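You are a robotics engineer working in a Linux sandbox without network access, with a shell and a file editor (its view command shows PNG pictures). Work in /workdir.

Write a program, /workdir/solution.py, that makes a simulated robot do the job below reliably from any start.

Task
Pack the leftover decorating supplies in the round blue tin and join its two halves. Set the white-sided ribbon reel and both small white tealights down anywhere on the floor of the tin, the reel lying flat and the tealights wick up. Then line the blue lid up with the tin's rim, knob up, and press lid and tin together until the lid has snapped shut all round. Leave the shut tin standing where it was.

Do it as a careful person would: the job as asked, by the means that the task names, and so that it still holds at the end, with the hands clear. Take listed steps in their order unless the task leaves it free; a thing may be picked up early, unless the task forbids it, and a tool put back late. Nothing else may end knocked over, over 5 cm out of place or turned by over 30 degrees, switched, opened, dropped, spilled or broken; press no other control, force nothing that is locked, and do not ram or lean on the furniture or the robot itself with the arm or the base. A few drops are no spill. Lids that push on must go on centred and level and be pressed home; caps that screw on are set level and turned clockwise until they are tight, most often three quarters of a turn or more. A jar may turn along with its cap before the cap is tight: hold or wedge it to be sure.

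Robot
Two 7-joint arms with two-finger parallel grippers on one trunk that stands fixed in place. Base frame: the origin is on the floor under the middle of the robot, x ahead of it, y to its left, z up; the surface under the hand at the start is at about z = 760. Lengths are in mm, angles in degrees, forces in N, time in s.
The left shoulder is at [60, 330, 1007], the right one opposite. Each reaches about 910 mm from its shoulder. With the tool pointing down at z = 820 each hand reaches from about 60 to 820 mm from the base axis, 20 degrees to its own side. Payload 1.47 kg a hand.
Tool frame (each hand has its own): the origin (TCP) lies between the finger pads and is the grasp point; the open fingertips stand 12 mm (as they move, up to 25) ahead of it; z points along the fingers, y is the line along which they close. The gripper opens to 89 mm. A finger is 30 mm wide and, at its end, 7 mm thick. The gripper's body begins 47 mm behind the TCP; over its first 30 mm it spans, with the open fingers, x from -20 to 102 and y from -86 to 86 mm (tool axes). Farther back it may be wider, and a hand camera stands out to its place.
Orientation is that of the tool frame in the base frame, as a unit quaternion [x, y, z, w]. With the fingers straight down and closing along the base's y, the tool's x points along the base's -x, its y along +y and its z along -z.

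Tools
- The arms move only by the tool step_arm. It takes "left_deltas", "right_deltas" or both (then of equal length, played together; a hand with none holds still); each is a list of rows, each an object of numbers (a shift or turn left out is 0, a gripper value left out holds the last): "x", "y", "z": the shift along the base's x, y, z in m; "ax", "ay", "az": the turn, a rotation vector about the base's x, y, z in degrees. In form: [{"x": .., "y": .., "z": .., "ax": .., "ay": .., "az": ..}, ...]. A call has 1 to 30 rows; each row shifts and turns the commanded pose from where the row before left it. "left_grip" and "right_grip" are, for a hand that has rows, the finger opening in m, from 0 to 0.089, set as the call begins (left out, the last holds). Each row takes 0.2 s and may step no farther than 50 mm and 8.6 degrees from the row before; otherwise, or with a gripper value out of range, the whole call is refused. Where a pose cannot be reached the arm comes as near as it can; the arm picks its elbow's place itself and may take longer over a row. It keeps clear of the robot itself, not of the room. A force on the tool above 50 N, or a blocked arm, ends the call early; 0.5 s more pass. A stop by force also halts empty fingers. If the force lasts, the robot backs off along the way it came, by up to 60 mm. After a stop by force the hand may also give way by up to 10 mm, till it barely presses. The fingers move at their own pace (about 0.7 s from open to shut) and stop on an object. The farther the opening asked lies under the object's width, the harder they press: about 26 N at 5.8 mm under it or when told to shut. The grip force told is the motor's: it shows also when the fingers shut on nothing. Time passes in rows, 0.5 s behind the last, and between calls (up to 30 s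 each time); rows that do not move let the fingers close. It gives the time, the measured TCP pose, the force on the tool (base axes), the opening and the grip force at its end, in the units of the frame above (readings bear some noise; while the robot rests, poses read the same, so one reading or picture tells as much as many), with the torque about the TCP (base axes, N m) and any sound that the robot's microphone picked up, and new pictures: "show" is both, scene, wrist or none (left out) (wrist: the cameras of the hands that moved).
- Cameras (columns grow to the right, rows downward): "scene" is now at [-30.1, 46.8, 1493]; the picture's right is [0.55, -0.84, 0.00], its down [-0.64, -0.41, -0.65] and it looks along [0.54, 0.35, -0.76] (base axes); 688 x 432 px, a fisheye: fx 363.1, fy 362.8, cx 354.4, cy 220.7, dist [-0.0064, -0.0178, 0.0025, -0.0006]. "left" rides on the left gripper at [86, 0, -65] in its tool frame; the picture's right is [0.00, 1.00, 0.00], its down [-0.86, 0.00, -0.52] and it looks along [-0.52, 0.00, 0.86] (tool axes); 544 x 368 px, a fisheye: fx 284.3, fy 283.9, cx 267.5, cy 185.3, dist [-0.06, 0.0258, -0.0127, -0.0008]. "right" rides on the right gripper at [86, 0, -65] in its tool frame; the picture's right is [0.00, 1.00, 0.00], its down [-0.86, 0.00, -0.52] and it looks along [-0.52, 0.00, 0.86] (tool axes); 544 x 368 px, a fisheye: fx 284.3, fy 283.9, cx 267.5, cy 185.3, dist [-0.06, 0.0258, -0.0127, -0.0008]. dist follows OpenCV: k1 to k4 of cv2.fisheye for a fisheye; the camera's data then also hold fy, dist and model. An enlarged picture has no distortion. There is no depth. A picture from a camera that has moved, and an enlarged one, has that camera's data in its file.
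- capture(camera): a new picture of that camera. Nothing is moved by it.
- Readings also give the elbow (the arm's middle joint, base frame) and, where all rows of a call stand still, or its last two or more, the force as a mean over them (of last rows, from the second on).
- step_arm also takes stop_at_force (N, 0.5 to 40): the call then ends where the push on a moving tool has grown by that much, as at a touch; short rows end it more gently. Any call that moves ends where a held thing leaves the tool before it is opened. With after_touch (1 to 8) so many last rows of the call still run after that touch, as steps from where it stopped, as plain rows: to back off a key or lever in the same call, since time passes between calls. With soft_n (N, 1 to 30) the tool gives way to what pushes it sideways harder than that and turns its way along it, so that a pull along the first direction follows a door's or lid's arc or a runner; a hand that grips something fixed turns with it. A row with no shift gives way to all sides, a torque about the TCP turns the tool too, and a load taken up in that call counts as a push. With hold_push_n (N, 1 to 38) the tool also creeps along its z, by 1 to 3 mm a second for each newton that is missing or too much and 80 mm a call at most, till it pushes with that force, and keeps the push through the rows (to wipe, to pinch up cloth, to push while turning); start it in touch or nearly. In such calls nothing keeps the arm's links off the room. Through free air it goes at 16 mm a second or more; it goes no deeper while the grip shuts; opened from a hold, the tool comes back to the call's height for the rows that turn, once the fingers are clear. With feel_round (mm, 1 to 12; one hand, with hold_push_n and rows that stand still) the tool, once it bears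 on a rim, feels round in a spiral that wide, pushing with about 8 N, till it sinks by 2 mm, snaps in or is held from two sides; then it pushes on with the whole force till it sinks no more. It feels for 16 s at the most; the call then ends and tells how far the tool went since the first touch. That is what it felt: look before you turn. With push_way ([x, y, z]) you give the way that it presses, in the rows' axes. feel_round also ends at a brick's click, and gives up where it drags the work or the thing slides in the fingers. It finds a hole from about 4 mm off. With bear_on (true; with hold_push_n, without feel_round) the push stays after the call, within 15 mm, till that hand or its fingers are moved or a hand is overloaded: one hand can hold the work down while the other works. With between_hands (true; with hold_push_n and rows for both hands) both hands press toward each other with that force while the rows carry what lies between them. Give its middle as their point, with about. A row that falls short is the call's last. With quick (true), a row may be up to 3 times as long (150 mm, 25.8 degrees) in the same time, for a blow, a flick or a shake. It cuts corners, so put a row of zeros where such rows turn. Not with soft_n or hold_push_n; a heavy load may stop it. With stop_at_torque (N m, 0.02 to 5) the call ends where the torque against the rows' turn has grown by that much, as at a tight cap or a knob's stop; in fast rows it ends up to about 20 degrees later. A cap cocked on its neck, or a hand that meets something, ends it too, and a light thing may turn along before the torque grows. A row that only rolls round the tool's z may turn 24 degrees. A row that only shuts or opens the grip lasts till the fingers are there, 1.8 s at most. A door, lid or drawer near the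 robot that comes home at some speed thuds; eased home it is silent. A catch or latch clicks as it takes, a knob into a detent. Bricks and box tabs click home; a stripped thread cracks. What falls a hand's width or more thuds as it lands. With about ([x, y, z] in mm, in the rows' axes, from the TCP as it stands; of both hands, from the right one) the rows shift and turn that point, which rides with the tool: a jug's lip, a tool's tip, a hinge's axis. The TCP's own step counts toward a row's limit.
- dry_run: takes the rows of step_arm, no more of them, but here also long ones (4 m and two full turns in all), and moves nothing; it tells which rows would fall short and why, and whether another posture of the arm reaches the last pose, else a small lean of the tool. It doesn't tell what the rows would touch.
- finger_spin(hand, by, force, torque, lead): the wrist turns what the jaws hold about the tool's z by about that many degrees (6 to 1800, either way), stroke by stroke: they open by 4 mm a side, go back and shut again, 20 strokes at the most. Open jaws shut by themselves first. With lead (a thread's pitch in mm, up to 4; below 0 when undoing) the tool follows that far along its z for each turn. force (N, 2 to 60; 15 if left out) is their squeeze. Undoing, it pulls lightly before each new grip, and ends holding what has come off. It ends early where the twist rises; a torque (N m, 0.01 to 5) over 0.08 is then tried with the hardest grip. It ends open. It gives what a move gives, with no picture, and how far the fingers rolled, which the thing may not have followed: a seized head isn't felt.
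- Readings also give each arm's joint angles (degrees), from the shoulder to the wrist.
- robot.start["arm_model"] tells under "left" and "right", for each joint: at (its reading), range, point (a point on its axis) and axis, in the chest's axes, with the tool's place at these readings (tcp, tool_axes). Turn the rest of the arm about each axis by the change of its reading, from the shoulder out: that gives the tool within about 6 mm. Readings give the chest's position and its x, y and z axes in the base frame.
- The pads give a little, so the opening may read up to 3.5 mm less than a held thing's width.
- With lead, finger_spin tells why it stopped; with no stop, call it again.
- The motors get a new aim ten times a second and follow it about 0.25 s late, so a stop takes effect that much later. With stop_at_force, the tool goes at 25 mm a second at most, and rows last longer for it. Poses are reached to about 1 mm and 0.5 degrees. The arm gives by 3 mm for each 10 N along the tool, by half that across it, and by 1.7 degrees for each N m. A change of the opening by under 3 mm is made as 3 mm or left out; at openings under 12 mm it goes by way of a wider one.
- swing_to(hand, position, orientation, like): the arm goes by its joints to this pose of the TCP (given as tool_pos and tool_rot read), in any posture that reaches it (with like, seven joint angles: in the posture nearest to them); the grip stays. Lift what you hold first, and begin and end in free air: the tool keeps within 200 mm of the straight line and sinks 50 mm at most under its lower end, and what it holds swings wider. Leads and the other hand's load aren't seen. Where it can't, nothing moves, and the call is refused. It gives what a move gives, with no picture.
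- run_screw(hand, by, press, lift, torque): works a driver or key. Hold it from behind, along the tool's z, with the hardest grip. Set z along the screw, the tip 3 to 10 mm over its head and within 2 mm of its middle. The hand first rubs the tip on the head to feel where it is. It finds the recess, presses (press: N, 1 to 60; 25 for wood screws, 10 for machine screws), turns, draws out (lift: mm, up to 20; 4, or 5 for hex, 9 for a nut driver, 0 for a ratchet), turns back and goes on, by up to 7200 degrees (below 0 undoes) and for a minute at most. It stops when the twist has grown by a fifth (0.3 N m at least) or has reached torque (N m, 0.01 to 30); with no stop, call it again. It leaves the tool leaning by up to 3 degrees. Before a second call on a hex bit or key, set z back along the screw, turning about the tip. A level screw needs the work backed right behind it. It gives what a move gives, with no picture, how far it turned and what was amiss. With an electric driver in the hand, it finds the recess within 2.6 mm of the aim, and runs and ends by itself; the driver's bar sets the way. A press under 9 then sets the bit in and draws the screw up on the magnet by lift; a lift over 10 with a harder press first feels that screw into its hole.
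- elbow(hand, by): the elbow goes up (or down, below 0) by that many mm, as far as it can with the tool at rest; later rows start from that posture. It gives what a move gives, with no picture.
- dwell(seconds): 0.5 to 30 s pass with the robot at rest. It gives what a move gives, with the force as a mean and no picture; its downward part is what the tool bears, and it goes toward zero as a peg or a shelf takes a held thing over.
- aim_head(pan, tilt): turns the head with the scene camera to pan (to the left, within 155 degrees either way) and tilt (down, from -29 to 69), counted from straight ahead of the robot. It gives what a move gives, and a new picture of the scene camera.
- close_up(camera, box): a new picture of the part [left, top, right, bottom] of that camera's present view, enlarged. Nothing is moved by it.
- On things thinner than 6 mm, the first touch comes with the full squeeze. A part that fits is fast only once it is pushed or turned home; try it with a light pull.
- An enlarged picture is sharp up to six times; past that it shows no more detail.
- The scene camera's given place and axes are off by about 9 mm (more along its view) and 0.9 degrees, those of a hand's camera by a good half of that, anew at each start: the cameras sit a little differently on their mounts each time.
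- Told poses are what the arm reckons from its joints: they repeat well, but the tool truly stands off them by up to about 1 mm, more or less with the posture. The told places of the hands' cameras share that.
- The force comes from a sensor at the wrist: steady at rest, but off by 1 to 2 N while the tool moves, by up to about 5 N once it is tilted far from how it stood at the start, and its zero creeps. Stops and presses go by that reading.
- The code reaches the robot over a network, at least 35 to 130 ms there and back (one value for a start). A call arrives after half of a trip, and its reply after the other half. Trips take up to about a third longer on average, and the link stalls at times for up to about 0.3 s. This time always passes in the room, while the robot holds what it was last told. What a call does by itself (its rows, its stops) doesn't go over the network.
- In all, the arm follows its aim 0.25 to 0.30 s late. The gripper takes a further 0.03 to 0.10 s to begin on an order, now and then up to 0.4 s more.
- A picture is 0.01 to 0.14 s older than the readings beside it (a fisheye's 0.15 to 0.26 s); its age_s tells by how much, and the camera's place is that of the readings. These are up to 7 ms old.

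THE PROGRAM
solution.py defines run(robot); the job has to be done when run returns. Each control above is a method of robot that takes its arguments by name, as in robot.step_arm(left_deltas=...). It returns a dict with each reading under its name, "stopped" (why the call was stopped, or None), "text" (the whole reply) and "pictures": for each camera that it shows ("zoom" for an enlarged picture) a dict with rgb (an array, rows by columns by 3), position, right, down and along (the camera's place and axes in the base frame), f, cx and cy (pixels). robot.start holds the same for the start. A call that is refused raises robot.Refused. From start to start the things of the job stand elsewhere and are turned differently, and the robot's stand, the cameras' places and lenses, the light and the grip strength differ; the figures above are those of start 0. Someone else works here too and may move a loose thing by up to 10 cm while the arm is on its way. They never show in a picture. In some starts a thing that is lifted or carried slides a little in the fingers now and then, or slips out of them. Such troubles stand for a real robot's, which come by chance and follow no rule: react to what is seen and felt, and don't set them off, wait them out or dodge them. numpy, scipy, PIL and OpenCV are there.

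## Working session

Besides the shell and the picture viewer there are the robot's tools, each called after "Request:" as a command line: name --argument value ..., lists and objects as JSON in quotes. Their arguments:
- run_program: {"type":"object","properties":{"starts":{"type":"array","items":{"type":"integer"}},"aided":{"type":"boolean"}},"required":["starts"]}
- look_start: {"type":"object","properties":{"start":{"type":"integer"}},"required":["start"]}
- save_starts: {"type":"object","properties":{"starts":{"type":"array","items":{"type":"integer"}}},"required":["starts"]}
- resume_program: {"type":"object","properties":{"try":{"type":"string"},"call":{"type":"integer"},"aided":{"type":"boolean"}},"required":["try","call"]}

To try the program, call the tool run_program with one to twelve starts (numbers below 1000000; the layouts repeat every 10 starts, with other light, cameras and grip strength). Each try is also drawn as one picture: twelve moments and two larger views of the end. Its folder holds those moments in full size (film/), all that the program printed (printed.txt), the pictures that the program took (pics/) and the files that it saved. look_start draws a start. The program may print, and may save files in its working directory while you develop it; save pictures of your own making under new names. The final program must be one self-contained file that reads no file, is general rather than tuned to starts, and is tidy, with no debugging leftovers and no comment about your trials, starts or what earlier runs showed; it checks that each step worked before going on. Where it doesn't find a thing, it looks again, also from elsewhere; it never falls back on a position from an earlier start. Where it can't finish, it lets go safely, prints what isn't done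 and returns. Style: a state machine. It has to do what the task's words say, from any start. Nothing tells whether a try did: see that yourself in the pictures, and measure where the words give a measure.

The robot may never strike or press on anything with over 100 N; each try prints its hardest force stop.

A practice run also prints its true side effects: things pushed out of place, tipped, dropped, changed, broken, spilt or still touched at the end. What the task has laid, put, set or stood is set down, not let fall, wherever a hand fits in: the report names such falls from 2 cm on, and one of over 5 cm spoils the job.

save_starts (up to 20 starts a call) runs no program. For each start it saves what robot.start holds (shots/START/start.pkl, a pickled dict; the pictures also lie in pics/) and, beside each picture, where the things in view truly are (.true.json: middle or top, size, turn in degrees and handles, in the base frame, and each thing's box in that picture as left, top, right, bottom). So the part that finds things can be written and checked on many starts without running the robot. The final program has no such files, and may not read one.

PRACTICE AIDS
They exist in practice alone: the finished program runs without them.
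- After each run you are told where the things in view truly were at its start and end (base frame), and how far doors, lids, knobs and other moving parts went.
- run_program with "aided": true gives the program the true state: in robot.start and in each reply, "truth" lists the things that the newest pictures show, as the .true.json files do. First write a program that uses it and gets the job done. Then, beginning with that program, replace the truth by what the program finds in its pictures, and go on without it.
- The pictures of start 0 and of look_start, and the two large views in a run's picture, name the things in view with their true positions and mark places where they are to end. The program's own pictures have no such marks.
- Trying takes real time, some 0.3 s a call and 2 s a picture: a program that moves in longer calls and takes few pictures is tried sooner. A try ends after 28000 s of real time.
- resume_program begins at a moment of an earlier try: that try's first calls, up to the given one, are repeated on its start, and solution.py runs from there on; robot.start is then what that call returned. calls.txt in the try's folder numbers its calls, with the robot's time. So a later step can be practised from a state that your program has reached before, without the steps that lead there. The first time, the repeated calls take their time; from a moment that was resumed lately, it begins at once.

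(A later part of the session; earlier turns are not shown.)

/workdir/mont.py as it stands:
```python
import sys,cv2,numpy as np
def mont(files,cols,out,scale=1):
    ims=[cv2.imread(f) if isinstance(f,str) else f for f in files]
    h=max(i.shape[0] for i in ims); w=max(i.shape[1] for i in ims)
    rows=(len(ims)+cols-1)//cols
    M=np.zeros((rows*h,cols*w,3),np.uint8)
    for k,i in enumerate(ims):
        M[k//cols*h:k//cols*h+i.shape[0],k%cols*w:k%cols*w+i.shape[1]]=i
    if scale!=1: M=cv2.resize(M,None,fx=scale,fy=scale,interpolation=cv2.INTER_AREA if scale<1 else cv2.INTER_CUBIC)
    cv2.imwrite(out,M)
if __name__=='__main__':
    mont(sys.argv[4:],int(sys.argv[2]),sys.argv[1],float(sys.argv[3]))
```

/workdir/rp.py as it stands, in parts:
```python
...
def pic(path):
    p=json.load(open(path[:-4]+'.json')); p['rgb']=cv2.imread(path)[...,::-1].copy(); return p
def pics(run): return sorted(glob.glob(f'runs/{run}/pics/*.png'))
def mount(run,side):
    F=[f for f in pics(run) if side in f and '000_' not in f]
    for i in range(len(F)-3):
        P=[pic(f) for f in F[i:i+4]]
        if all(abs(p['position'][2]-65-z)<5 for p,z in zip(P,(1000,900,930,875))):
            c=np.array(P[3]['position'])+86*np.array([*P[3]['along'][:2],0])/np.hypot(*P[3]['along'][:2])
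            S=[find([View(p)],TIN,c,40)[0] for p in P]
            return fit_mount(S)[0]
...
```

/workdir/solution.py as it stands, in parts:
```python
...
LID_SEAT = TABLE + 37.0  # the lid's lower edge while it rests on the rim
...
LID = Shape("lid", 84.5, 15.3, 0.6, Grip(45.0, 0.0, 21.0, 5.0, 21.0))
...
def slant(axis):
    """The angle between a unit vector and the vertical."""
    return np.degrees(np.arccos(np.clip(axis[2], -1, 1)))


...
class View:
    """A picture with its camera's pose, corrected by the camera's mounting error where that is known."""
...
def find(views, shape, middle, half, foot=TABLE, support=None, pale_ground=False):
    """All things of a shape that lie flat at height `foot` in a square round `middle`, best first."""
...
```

Request:
run_program --starts '[110,111,112,113,114,115,116,117,118,119]' --aided false

```text
start 110: the program ran to its end; ended at 315 s after 179 calls; force stops 0; side effects: none; picture: runs/032_start110/film.png
truly, at the start (base frame, mm): ribbon reel middle [361.0, 430.0, 771.0], turned 94.0 degrees; craft tin top [495.0, 60.0, 764.0], turned -82.0 degrees; tealight middle [534.0, 462.0, 768.0], turned -170.0 degrees; tealight middle [598.0, -88.0, 768.0], turned -87.0 degrees; craft tin middle [495.0, 60.0, 785.0], turned -82.0 degrees; lid middle [460.0, -140.0, 777.0], turned -90.0 degrees; tripod leg middle [621.0, -59.0, 786.0], turned to -0.0 degrees (shut 0.0, open 62.0); table tripod middle [664.0, -116.0, 827.0], turned 8.0 degrees; tripod leg middle [637.0, -182.0, 786.0], turned to -0.0 degrees (shut 0.0, open 62.0); tripod leg middle [736.0, -106.0, 786.0], turned to -0.0 degrees (shut 0.0, open 62.0); tall vase middle [794.0, 97.0, 873.0], turned -90.0 degrees
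truly, at the end (base frame, mm): ribbon reel middle [522.0, 58.0, 775.0], turned 44.0 degrees; craft tin top [494.0, 59.0, 764.0], turned -82.0 degrees; tealight middle [455.0, 43.0, 772.0], turned 179.0 degrees; tealight middle [466.0, 107.0, 772.0], turned -3.0 degrees; craft tin middle [494.0, 59.0, 785.0], turned -82.0 degrees; polishing cloth middle [678.0, 483.0, 761.0], its own corners [[571.0, 580.0, 761.0], [579.0, 382.0, 761.0], [778.0, 390.0, 761.0], [770.0, 587.0, 761.0]], 100% lying open; lid middle [494.0, 59.0, 813.0], turned -73.0 degrees; tripod leg middle [637.0, -182.0, 786.0], turned to -0.0 degrees (shut 0.0, open 62.0); border sticker pack middle [681.0, -559.0, 765.0], turned -126.0 degrees
truly, parts that move: tripod leg turns from 0 (shut) to 62 (open) degrees: -0 at the start, -0 to -0 on the way, -0 at the end; tripod leg turns from 0 (shut) to 62 (open) degrees: -0 at the start, -0 to -0 on the way, -0 at the end; tripod leg turns from 0 (shut) to 62 (open) degrees: -0 at the start, -0 to -0 on the way, -0 at the end; tripod leg turns from 0 (shut) to 62 (open) degrees: -0 at the start, -0 to -0 on the way, -0 at the end
took the reel at [361. 430.]
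set the reel down at [522.  60.]
took the tealight at [534. 461.]
set the tealight down at [455.  45.]
took the tealight at [598. -89.]
set the tealight down at [468. 106.]
took the lid at [ 461. -141.]
Done: the reel and both tealights are in the tin, and its lid has snapped shut.

start 111: the program ran to its end; ended at 310 s after 181 calls; force stops 0; side effects: none; picture: runs/032_start111/film.png
truly, at the start (base frame, mm): ribbon reel middle [332.0, 281.0, 771.0], turned -90.0 degrees; craft tin top [456.0, 97.0, 764.0], turned 1.0 degrees; tealight middle [516.0, 331.0, 768.0], turned -102.0 degrees; tealight middle [585.0, -82.0, 768.0], turned 106.0 degrees; craft tin middle [456.0, 97.0, 785.0], turned 1.0 degrees; lid middle [460.0, -140.0, 777.0], turned -90.0 degrees; tripod leg middle [621.0, -59.0, 786.0], turned to -0.0 degrees (shut 0.0, open 62.0); table tripod middle [664.0, -116.0, 827.0], turned 8.0 degrees; tripod leg middle [637.0, -182.0, 786.0], turned to -0.0 degrees (shut 0.0, open 62.0); tripod leg middle [736.0, -106.0, 786.0], turned to -0.0 degrees (shut 0.0, open 62.0); tall vase middle [794.0, 97.0, 873.0], turned -90.0 degrees
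truly, at the end (base frame, mm): ribbon reel middle [481.0, 95.0, 775.0], turned -113.0 degrees; craft tin top [453.0, 94.0, 764.0], turned 2.0 degrees; tealight middle [435.0, 144.0, 772.0], turned -12.0 degrees; tealight middle [414.0, 70.0, 772.0], turned -75.0 degrees; craft tin middle [453.0, 94.0, 785.0], turned 2.0 degrees; lid middle [453.0, 94.0, 813.0], turned -68.0 degrees; polishing cloth middle [678.0, 483.0, 761.0], its own corners [[571.0, 580.0, 761.0], [579.0, 382.0, 761.0], [778.0, 390.0, 761.0], [770.0, 587.0, 761.0]], 100% lying open; tripod leg middle [637.0, -182.0, 786.0], turned to -0.0 degrees (shut 0.0, open 62.0); border sticker pack middle [681.0, -559.0, 765.0], turned -126.0 degrees
truly, parts that move: tripod leg turns from 0 (shut) to 62 (open) degrees: -0 at the start, -0 to -0 on the way, -0 at the end; tripod leg turns from 0 (shut) to 62 (open) degrees: -0 at the start, -0 to -0 on the way, -0 at the end; tripod leg turns from 0 (shut) to 62 (open) degrees: -0 at the start, -0 to -0 on the way, -0 at the end; tripod leg turns from 0 (shut) to 62 (open) degrees: -0 at the start, -0 to -0 on the way, -0 at the end
took the reel at [333. 281.]
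set the reel down at [484.  97.]
took the tealight at [584. -83.]
set the tealight down at [415.  73.]
took the tealight at [516. 330.]
set the tealight down at [437. 147.]
took the lid at [ 459. -141.]
Done: the reel and both tealights are in the tin, and its lid has snapped shut.

start 112: the program ran to its end; ended at 381 s after 232 calls; force stops 0; side effects: none; picture: runs/032_start112/film.png
truly, at the start (base frame, mm): ribbon reel middle [539.0, 423.0, 771.0], turned -90.0 degrees; craft tin top [494.0, 95.0, 764.0], turned -111.0 degrees; tealight middle [456.0, 243.0, 768.0], turned 81.0 degrees; tealight middle [649.0, -117.0, 768.0], turned -101.0 degrees; craft tin middle [494.0, 95.0, 785.0], turned -111.0 degrees; lid middle [510.0, -140.0, 777.0], turned -90.0 degrees; tripod leg middle [671.0, -59.0, 786.0], turned to -0.0 degrees (shut 0.0, open 62.0); table tripod middle [714.0, -116.0, 827.0], turned 8.0 degrees; tripod leg middle [687.0, -182.0, 786.0], turned to -0.0 degrees (shut 0.0, open 62.0); tripod leg middle [786.0, -106.0, 786.0], turned to -0.0 degrees (shut 0.0, open 62.0)
truly, at the end (base frame, mm): ribbon reel middle [520.0, 94.0, 775.0], turned -130.0 degrees; craft tin top [493.0, 95.0, 764.0], turned -111.0 degrees; tealight middle [462.0, 69.0, 772.0], turned 103.0 degrees; tealight middle [458.0, 125.0, 772.0], turned -136.0 degrees; craft tin middle [493.0, 95.0, 785.0], turned -111.0 degrees; lid middle [493.0, 95.0, 813.0], turned -68.0 degrees
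truly, parts that move: tripod leg turns from 0 (shut) to 62 (open) degrees: -0 at the start, -0 to -0 on the way, -0 at the end; tripod leg turns from 0 (shut) to 62 (open) degrees: -0 at the start, -0 to -0 on the way, -0 at the end; tripod leg turns from 0 (shut) to 62 (open) degrees: -0 at the start, -0 to -0 on the way, -0 at the end; tripod leg turns from 0 (shut) to 62 (open) degrees: -0 at the start, -0 to -0 on the way, -0 at the end
took the reel at [539. 423.]
set the reel down at [521.  95.]
took the tealight at [455. 243.]
set the tealight down at [461.  68.]
took the tealight at [ 648. -116.]
set the tealight down at [457. 126.]
took the lid at [ 509. -139.]
the lid stopped 7.3 mm over its seat
line_up: the lid has shifted in the fingers
took the lid at [ 509. -139.]
Done: the reel and both tealights are in the tin, and its lid has snapped shut.

start 113: the program ran to its end; ended at 373 s after 226 calls; force stops 0; side effects: none; picture: runs/032_start113/film.png
truly, at the start (base frame, mm): ribbon reel middle [402.0, 129.0, 771.0], turned 175.0 degrees; craft tin top [540.0, -20.0, 764.0], turned -90.0 degrees; tealight middle [601.0, 122.0, 768.0], turned -94.0 degrees; tealight middle [682.0, -61.0, 768.0], turned -7.0 degrees; craft tin middle [540.0, -20.0, 785.0], turned -90.0 degrees; lid middle [510.0, -240.0, 777.0], turned -90.0 degrees; tripod leg middle [671.0, -159.0, 786.0], turned to -0.0 degrees (shut 0.0, open 62.0); table tripod middle [714.0, -216.0, 827.0], turned 8.0 degrees; tripod leg middle [687.0, -282.0, 786.0], turned to -0.0 degrees (shut 0.0, open 62.0)
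truly, at the end (base frame, mm): ribbon reel middle [565.0, -19.0, 775.0], turned 173.0 degrees; craft tin top [538.0, -19.0, 764.0], turned -91.0 degrees; tealight middle [503.0, -40.0, 772.0], turned -68.0 degrees; tealight middle [515.0, 22.0, 772.0], turned -46.0 degrees; craft tin middle [538.0, -19.0, 785.0], turned -91.0 degrees; tripod leg middle [687.0, -282.0, 786.0], turned to -0.0 degrees (shut 0.0, open 62.0)
truly, parts that move: tripod leg turns from 0 (shut) to 62 (open) degrees: -0 at the start, -0 to -0 on the way, -0 at the end; tripod leg turns from 0 (shut) to 62 (open) degrees: -0 at the start, -0 to -0 on the way, -0 at the end; tripod leg turns from 0 (shut) to 62 (open) degrees: -0 at the start, -0 to -0 on the way, -0 at the end; tripod leg turns from 0 (shut) to 62 (open) degrees: -0 at the start, -0 to -0 on the way, -0 at the end
took the reel at [402. 129.]
set the reel down at [567. -20.]
took the tealight at [600. 122.]
set the tealight down at [504. -41.]
took the tealight at [682. -63.]
set the tealight down at [516.  22.]
took the lid at [ 511. -241.]
line_up: the lid has shifted in the fingers
took the lid at [ 514. -241.]
Done: the reel and both tealights are in the tin, and its lid has snapped shut.

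start 114: the program ran to its end; ended at 366 s after 215 calls; force stops 0; side effects: none; picture: runs/032_start114/film.png
truly, at the start (base frame, mm): ribbon reel middle [441.0, 322.0, 771.0], turned 176.0 degrees; craft tin top [563.0, 24.0, 764.0], turned 63.0 degrees; tealight middle [600.0, 249.0, 768.0], turned 177.0 degrees; tealight middle [728.0, 36.0, 768.0], turned -86.0 degrees; craft tin middle [563.0, 24.0, 785.0], turned 63.0 degrees; lid middle [560.0, -190.0, 777.0], turned -90.0 degrees; tripod leg middle [721.0, -109.0, 786.0], turned to -0.0 degrees (shut 0.0, open 62.0)
truly, at the end (base frame, mm): ribbon reel middle [589.0, 21.0, 775.0], turned 147.0 degrees; craft tin top [562.0, 21.0, 764.0], turned 63.0 degrees; tealight middle [539.0, -20.0, 772.0], turned -157.0 degrees; tealight middle [525.0, 42.0, 772.0], turned 132.0 degrees; craft tin middle [562.0, 21.0, 785.0], turned 63.0 degrees
truly, parts that move: tripod leg turns from 0 (shut) to 62 (open) degrees: -0 at the start, -0 to -0 on the way, -0 at the end; tripod leg turns from 0 (shut) to 62 (open) degrees: -0 at the start, -0 to -0 on the way, -0 at the end; tripod leg turns from 0 (shut) to 62 (open) degrees: -0 at the start, -0 to -0 on the way, -0 at the end; tripod leg turns from 0 (shut) to 62 (open) degrees: -0 at the start, -0 to -0 on the way, -0 at the end
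took the reel at [441. 321.]
set the reel down at [590.  24.]
the tealight is no longer to be seen at [726.  35.]
the tealight lies at [701. -15. 758.], tilted by 1 degrees
took the tealight at [701. -15.]
set the tealight down at [526.  45.]
took the tealight at [599. 248.]
set the tealight down at [538. -18.]
took the lid at [ 559. -191.]
Done: the reel and both tealights are in the tin, and its lid has snapped shut.

start 115: the program ran to its end; ended at 361 s after 213 calls; force stops 0; side effects: none; picture: runs/032_start115/film.png
truly, at the start (base frame, mm): ribbon reel middle [496.0, 182.0, 771.0], turned 92.0 degrees; craft tin top [449.0, -17.0, 764.0], turned 37.0 degrees; tealight middle [372.0, 259.0, 768.0], turned 13.0 degrees; tealight middle [636.0, 69.0, 768.0], turned -10.0 degrees; craft tin middle [449.0, -17.0, 785.0], turned 37.0 degrees; lid middle [510.0, -240.0, 777.0], turned -90.0 degrees; tripod leg middle [671.0, -159.0, 786.0], turned to -0.0 degrees (shut 0.0, open 62.0); table tripod middle [714.0, -216.0, 827.0], turned 8.0 degrees; tripod leg middle [687.0, -282.0, 786.0], turned to -0.0 degrees (shut 0.0, open 62.0)
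truly, at the end (base frame, mm): ribbon reel middle [424.0, -6.0, 775.0], turned 59.0 degrees; craft tin top [447.0, -19.0, 764.0], turned 37.0 degrees; tealight middle [429.0, -70.0, 772.0], turned 81.0 degrees; tealight middle [490.0, -11.0, 772.0], turned 9.0 degrees; craft tin middle [447.0, -19.0, 785.0], turned 37.0 degrees; tripod leg middle [687.0, -282.0, 786.0], turned to -0.0 degrees (shut 0.0, open 62.0)
truly, parts that move: tripod leg turns from 0 (shut) to 62 (open) degrees: -0 at the start, -0 to -0 on the way, -0 at the end; tripod leg turns from 0 (shut) to 62 (open) degrees: -0 at the start, -0 to -0 on the way, -0 at the end; tripod leg turns from 0 (shut) to 62 (open) degrees: -0 at the start, -0 to -0 on the way, -0 at the end; tripod leg turns from 0 (shut) to 62 (open) degrees: -0 at the start, -0 to -0 on the way, -0 at the end
the reel is no longer to be seen at [496. 182.]
the reel lies at [553. 216. 760.], tilted by 0 degrees
took the reel at [553. 216.]
set the reel down at [426.  -4.]
took the tealight at [635.  69.]
set the tealight down at [491. -10.]
took the tealight at [371. 259.]
set the tealight down at [431. -68.]
took the lid at [ 510. -241.]
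Done: the reel and both tealights are in the tin, and its lid has snapped shut.

start 116: the program ran to its end; ended at 320 s after 180 calls; force stops 0; side effects: none; picture: runs/032_start116/film.png
truly, at the start (base frame, mm): ribbon reel middle [466.0, 245.0, 771.0], turned -90.0 degrees; craft tin top [462.0, -18.0, 764.0], turned 36.0 degrees; tealight middle [571.0, 232.0, 768.0], turned -15.0 degrees; tealight middle [645.0, -249.0, 768.0], turned -164.0 degrees; craft tin middle [462.0, -18.0, 785.0], turned 36.0 degrees; lid middle [510.0, -240.0, 777.0], turned -90.0 degrees; tripod leg middle [671.0, -159.0, 786.0], turned to -0.0 degrees (shut 0.0, open 62.0); table tripod middle [714.0, -216.0, 827.0], turned 8.0 degrees; tripod leg middle [687.0, -282.0, 786.0], turned to -0.0 degrees (shut 0.0, open 62.0)
truly, at the end (base frame, mm): ribbon reel middle [436.0, -6.0, 775.0], turned -121.0 degrees; craft tin top [460.0, -20.0, 764.0], turned 36.0 degrees; tealight middle [475.0, -62.0, 772.0], turned 87.0 degrees; tealight middle [507.0, -10.0, 772.0], turned -146.0 degrees; craft tin middle [460.0, -20.0, 785.0], turned 36.0 degrees; tripod leg middle [687.0, -282.0, 786.0], turned to -0.0 degrees (shut 0.0, open 62.0)
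truly, parts that move: tripod leg turns from 0 (shut) to 62 (open) degrees: -0 at the start, -0 to -0 on the way, -0 at the end; tripod leg turns from 0 (shut) to 62 (open) degrees: -0 at the start, -0 to -0 on the way, -0 at the end; tripod leg turns from 0 (shut) to 62 (open) degrees: -0 at the start, -0 to -0 on the way, -0 at the end; tripod leg turns from 0 (shut) to 62 (open) degrees: -0 at the start, -0 to -0 on the way, -0 at the end
took the reel at [466. 245.]
set the reel down at [439.  -4.]
took the tealight at [ 644. -251.]
set the tealight down at [509.  -9.]
took the tealight at [570. 231.]
set the tealight down at [477. -59.]
took the lid at [ 510. -241.]
Done: the reel and both tealights are in the tin, and its lid has snapped shut.

start 117: the program ran to its end; ended at 305 s after 178 calls; force stops 0; side effects: none; picture: runs/032_start117/film.png
truly, at the start (base frame, mm): ribbon reel middle [485.0, 347.0, 771.0], turned -173.0 degrees; craft tin top [508.0, 22.0, 764.0], turned 2.0 degrees; tealight middle [599.0, 220.0, 768.0], turned -88.0 degrees; tealight middle [670.0, -50.0, 768.0], turned -90.0 degrees; craft tin middle [508.0, 22.0, 785.0], turned 2.0 degrees; lid middle [510.0, -190.0, 777.0], turned -90.0 degrees; tripod leg middle [671.0, -109.0, 786.0], turned to -0.0 degrees (shut 0.0, open 62.0); table tripod middle [714.0, -166.0, 827.0], turned 8.0 degrees; tripod leg middle [687.0, -232.0, 786.0], turned to -0.0 degrees (shut 0.0, open 62.0); tripod leg middle [786.0, -156.0, 786.0], turned to -0.0 degrees (shut 0.0, open 62.0)
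truly, at the end (base frame, mm): ribbon reel middle [532.0, 20.0, 775.0], turned 150.0 degrees; craft tin top [506.0, 20.0, 764.0], turned 2.0 degrees; tealight middle [475.0, -6.0, 772.0], turned -51.0 degrees; tealight middle [474.0, 47.0, 772.0], turned -11.0 degrees; craft tin middle [506.0, 20.0, 785.0], turned 2.0 degrees
truly, parts that move: tripod leg turns from 0 (shut) to 62 (open) degrees: -0 at the start, -0 to -0 on the way, -0 at the end; tripod leg turns from 0 (shut) to 62 (open) degrees: -0 at the start, -0 to -0 on the way, -0 at the end; tripod leg turns from 0 (shut) to 62 (open) degrees: -0 at the start, -0 to -0 on the way, -0 at the end; tripod leg turns from 0 (shut) to 62 (open) degrees: -0 at the start, -0 to -0 on the way, -0 at the end
took the reel at [485. 347.]
set the reel down at [535.  22.]
took the tealight at [670. -50.]
set the tealight down at [476.  49.]
took the tealight at [598. 220.]
set the tealight down at [477.  -5.]
took the lid at [ 510. -189.]
Done: the reel and both tealights are in the tin, and its lid has snapped shut.

start 118: the program ran to its end; ended at 313 s after 180 calls; force stops 0; side effects: none; picture: runs/032_start118/film.png
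truly, at the start (base frame, mm): ribbon reel middle [500.0, 359.0, 771.0], turned -87.0 degrees; craft tin top [486.0, 11.0, 764.0], turned -89.0 degrees; tealight middle [546.0, 259.0, 768.0], turned 81.0 degrees; tealight middle [700.0, -269.0, 768.0], turned -91.0 degrees; craft tin middle [486.0, 11.0, 785.0], turned -89.0 degrees; lid middle [560.0, -240.0, 777.0], turned -90.0 degrees; tripod leg middle [721.0, -159.0, 786.0], turned to -0.0 degrees (shut 0.0, open 62.0); table tripod middle [764.0, -216.0, 827.0], turned 8.0 degrees; polishing cloth middle [778.0, 383.0, 761.0], its own corners [[671.0, 480.0, 761.0], [679.0, 282.0, 761.0], [878.0, 290.0, 761.0], [870.0, 487.0, 761.0]], 100% lying open; tripod leg middle [737.0, -282.0, 786.0], turned to -0.0 degrees (shut 0.0, open 62.0)
truly, at the end (base frame, mm): ribbon reel middle [512.0, 11.0, 775.0], turned -127.0 degrees; craft tin top [484.0, 11.0, 764.0], turned -90.0 degrees; tealight middle [448.0, -9.0, 772.0], turned 100.0 degrees; craft tin middle [484.0, 11.0, 785.0], turned -90.0 degrees
truly, parts that move: tripod leg turns from 0 (shut) to 62 (open) degrees: -0 at the start, -0 to -0 on the way, -0 at the end; tripod leg turns from 0 (shut) to 62 (open) degrees: -0 at the start, -0 to -0 on the way, -0 at the end; tripod leg turns from 0 (shut) to 62 (open) degrees: -0 at the start, -0 to -0 on the way, -0 at the end; tripod leg turns from 0 (shut) to 62 (open) degrees: -0 at the start, -0 to -0 on the way, -0 at the end
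took the reel at [500. 359.]
set the reel down at [513.  11.]
took the tealight at [545. 259.]
set the tealight down at [450. -10.]
took the tealight at [ 700. -270.]
set the tealight down at [456.  48.]
took the lid at [ 560. -241.]
Done: the reel and both tealights are in the tin, and its lid has snapped shut.

start 119: the program ran to its end; ended at 309 s after 181 calls; force stops 0; side effects: none; picture: runs/032_start119/film.png
truly, at the start (base frame, mm): ribbon reel middle [359.0, 168.0, 771.0], turned 91.0 degrees; craft tin top [412.0, -18.0, 764.0], turned 106.0 degrees; tealight middle [475.0, 298.0, 768.0], turned 169.0 degrees; tealight middle [599.0, 79.0, 768.0], turned 12.0 degrees; craft tin middle [412.0, -18.0, 785.0], turned 106.0 degrees; lid middle [460.0, -240.0, 777.0], turned -90.0 degrees; tripod leg middle [621.0, -159.0, 786.0], turned to -0.0 degrees (shut 0.0, open 62.0); table tripod middle [664.0, -216.0, 827.0], turned 8.0 degrees; tripod leg middle [637.0, -282.0, 786.0], turned to -0.0 degrees (shut 0.0, open 62.0); tripod leg middle [736.0, -206.0, 786.0], turned to -0.0 degrees (shut 0.0, open 62.0); polishing cloth middle [678.0, 383.0, 761.0], its own corners [[571.0, 480.0, 761.0], [579.0, 282.0, 761.0], [778.0, 290.0, 761.0], [770.0, 487.0, 761.0]], 100% lying open; tall vase middle [794.0, -3.0, 873.0], turned -90.0 degrees
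truly, at the end (base frame, mm): ribbon reel middle [391.0, -2.0, 775.0], turned 76.0 degrees; craft tin top [411.0, -19.0, 764.0], turned 106.0 degrees; tealight middle [453.0, -19.0, 772.0], turned 153.0 degrees; tealight middle [420.0, -60.0, 772.0], turned 113.0 degrees; craft tin middle [411.0, -19.0, 785.0], turned 106.0 degrees; tripod leg middle [637.0, -282.0, 786.0], turned to -0.0 degrees (shut 0.0, open 62.0); polishing cloth middle [678.0, 383.0, 761.0], its own corners [[571.0, 480.0, 761.0], [579.0, 282.0, 761.0], [778.0, 290.0, 761.0], [770.0, 487.0, 761.0]], 100% lying open; table tripod middle [664.0, -216.0, 827.0], turned 8.0 degrees; tripod leg middle [621.0, -159.0, 786.0], turned to -0.0 degrees (shut 0.0, open 62.0)
truly, parts that move: tripod leg turns from 0 (shut) to 62 (open) degrees: -0 at the start, -0 to -0 on the way, -0 at the end; tripod leg turns from 0 (shut) to 62 (open) degrees: -0 at the start, -0 to -0 on the way, -0 at the end; tripod leg turns from 0 (shut) to 62 (open) degrees: -0 at the start, -0 to -0 on the way, -0 at the end; tripod leg turns from 0 (shut) to 62 (open) degrees: -0 at the start, -0 to -0 on the way, -0 at the end
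took the reel at [360. 167.]
set the reel down at [392.  -1.]
took the tealight at [475. 297.]
set the tealight down at [454. -18.]
took the tealight at [599.  78.]
set the tealight down at [420. -60.]
took the lid at [ 461. -241.]
Done: the reel and both tealights are in the tin, and its lid has snapped shut.
```

```bash
cd /workdir && ls runs/032_start118/film && cat > ends.py <<'E'
from rp import *
def cut(im,w=360,h=244): return cv2.resize(im,(w,h),interpolation=cv2.INTER_AREA)
A=[];B=[]
for d in sorted(glob.glob(f'runs/{sys.argv[1]}_start*')):
    run=d[5:]; P=pics(run)
    z=[i for i,f in enumerate(P) if 'zoom' in f]
    hand=lambda f:'left' in f or 'right' in f
    inside=[f for f in P[:z[-1]] if hand(f)][-1]
    last=[f for f in P if hand(f)][-1]
    for L,f in((A,inside),(B,last)):
        im=cv2.imread(f); cv2.putText(im,run.split('start')[1],(5,30),0,1,(0,255,0),2); L.append(cut(im))
ims=[]
for i in range(0,len(A),5): ims+= (A[i:i+5]+[A[0]*0]*5)[:5]+(B[i:i+5]+[A[0]*0]*5)[:5]
mont(ims,5,'v/ends.png',1)
E
python ends.py 032
```

```text
00_0s.png
01_25s.png
02_52s.png
03_70s.png
04_90s.png
05_111s.png
06_139s.png
07_166s.png
08_193s.png
09_234s.png
10_280s.png
11_313s.png
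```

View /workdir/v/ends.png

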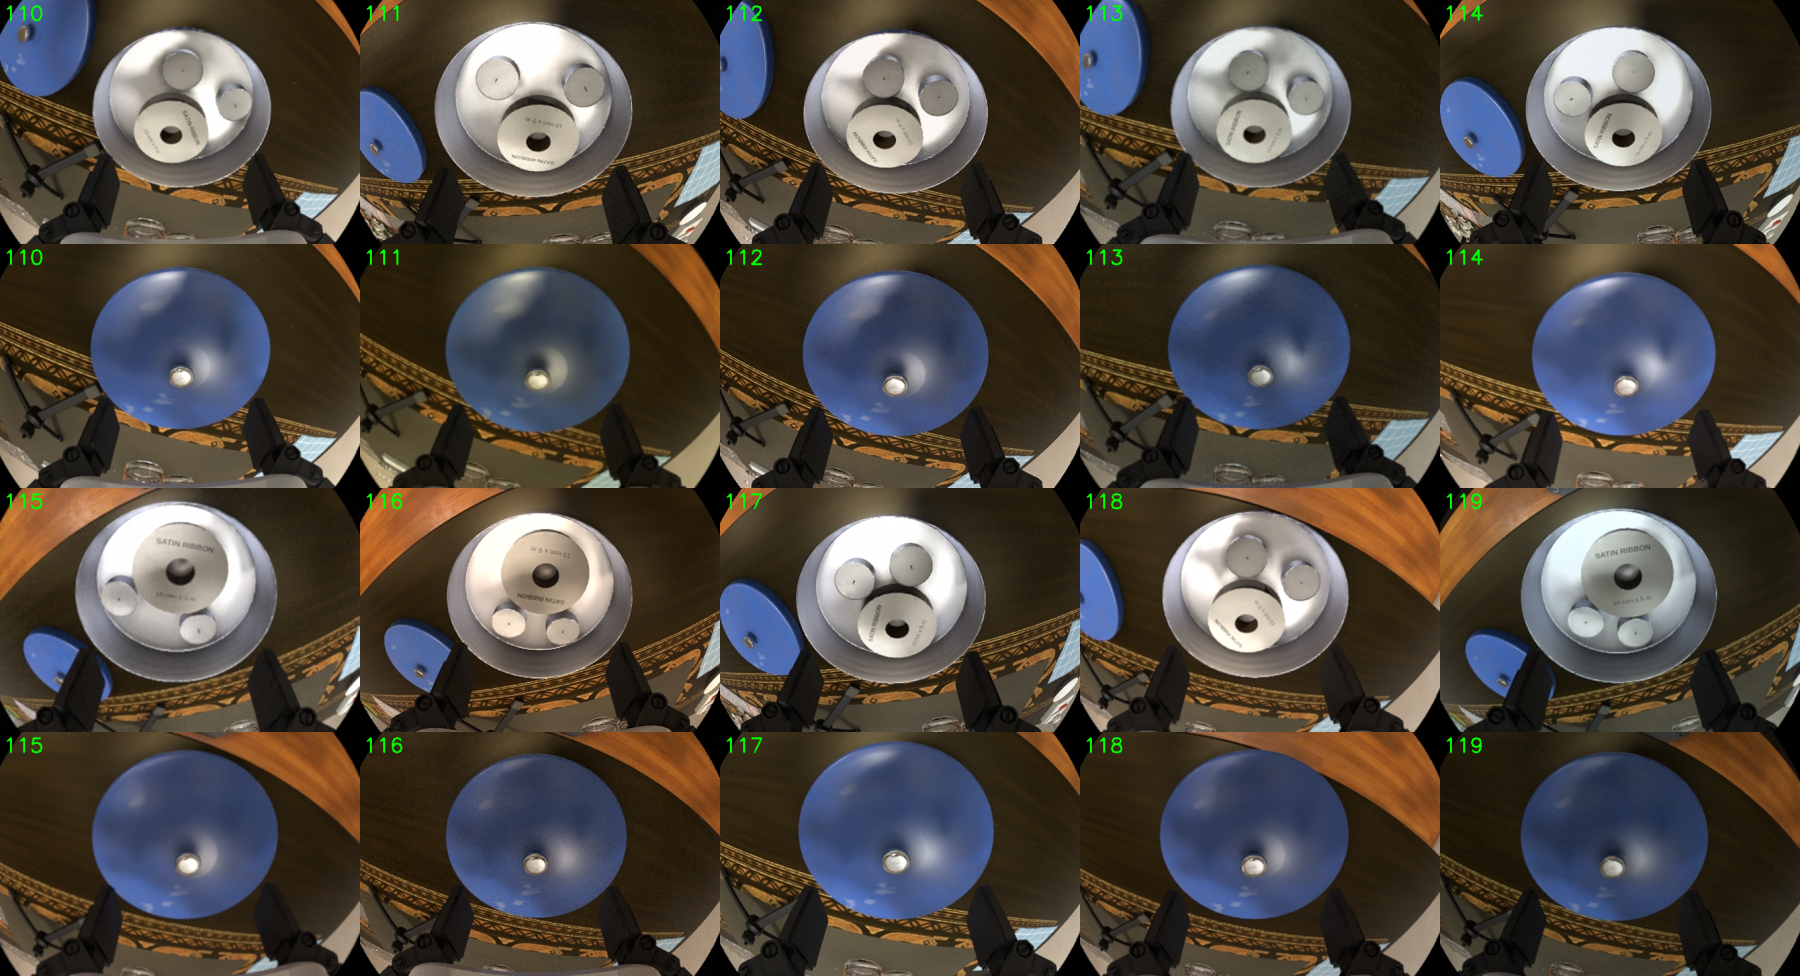

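View /workdir/runs/032_start118/film.png

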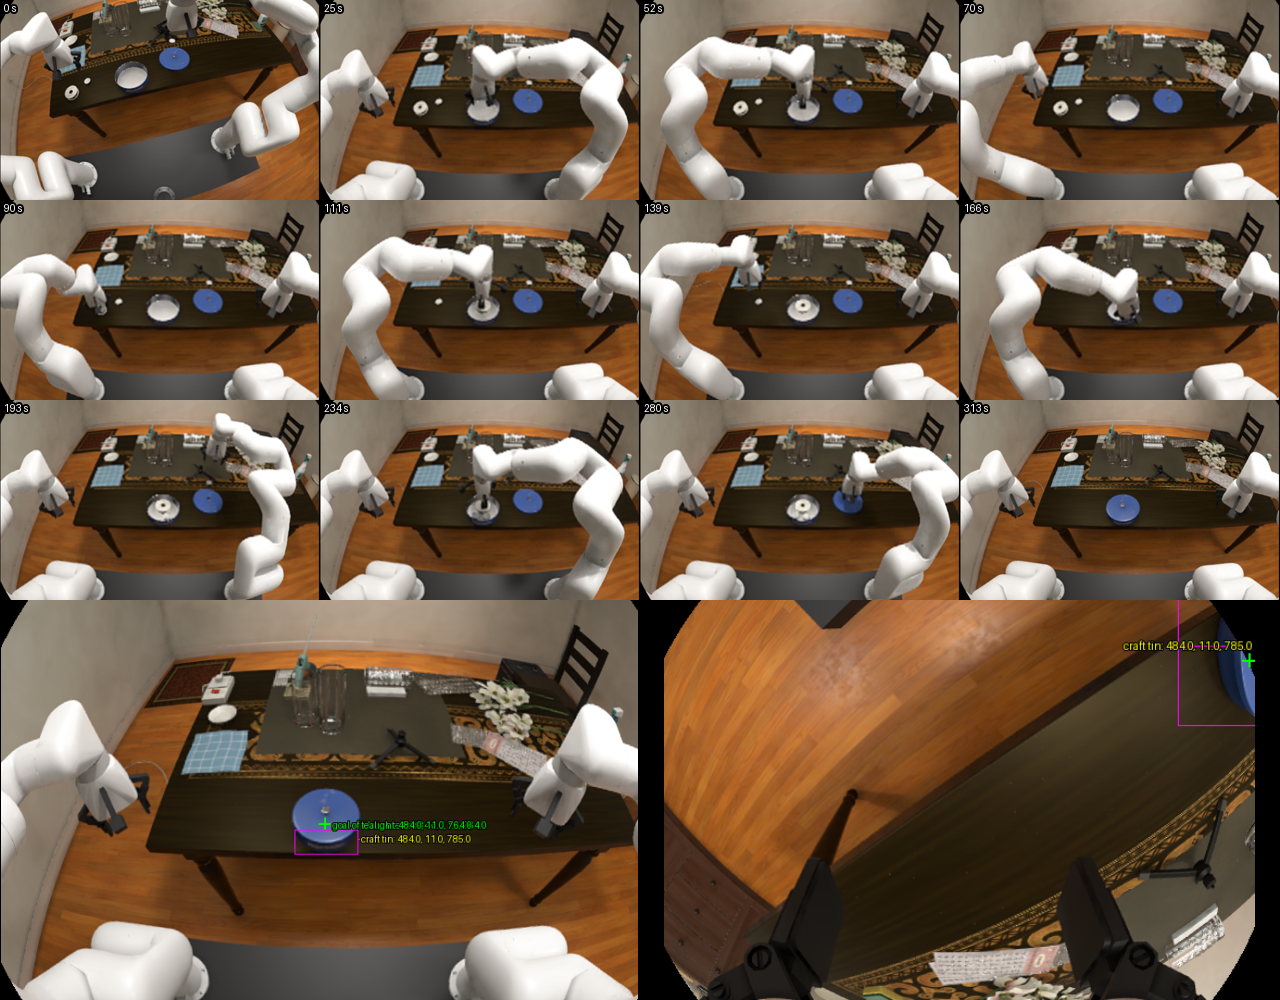

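```bash
cd /workdir && cp solution.py final_candidate_2.py && cat > t10.py <<'E'
from rp import *
ims=[]
for run in ('032_start112','032_start113'):
    m=mount(run,'right')
    F=[f for f in pics(run) if 'right' in f]
    for f in F:
        p=pic(f)
        if 880<p['position'][2]<905 and int(os.path.basename(f)[:3])>150:
            v=View(p,m); c=v.place+86*np.array([*p['along'][:2],0])/np.hypot(*p['along'][:2])
            z=v.told_place[2]-65-46.3
            s=find([v],LID,c,12,z,support=.1)
            if z>LID_SEAT:
                print(f,round(z),[(x.centre.round(1),round(x.radius,1),round(slant(x.axis),1),round(x.support,2)) for x in s[:1]])
                im=cv2.imread(f); cv2.putText(im,run[-3:]+' '+os.path.basename(f)[:3],(5,30),0,1,(0,255,0),2); ims.append(im)
mont(ims,5,'v/a.png',.66)
E
python t10.py
```

```text
Traceback (most recent call last):
  File "/workdir/t10.py", line 15, in <module>
    mont(ims,5,'v/a.png',.66)
    ~~~~^^^^^^^^^^^^^^^^^^^^^
  File "/workdir/mont.py", line 4, in mont
    h=max(i.shape[0] for i in ims); w=max(i.shape[1] for i in ims)
ValueError: max() iterable argument is empty
```

View /workdir/v/a.png

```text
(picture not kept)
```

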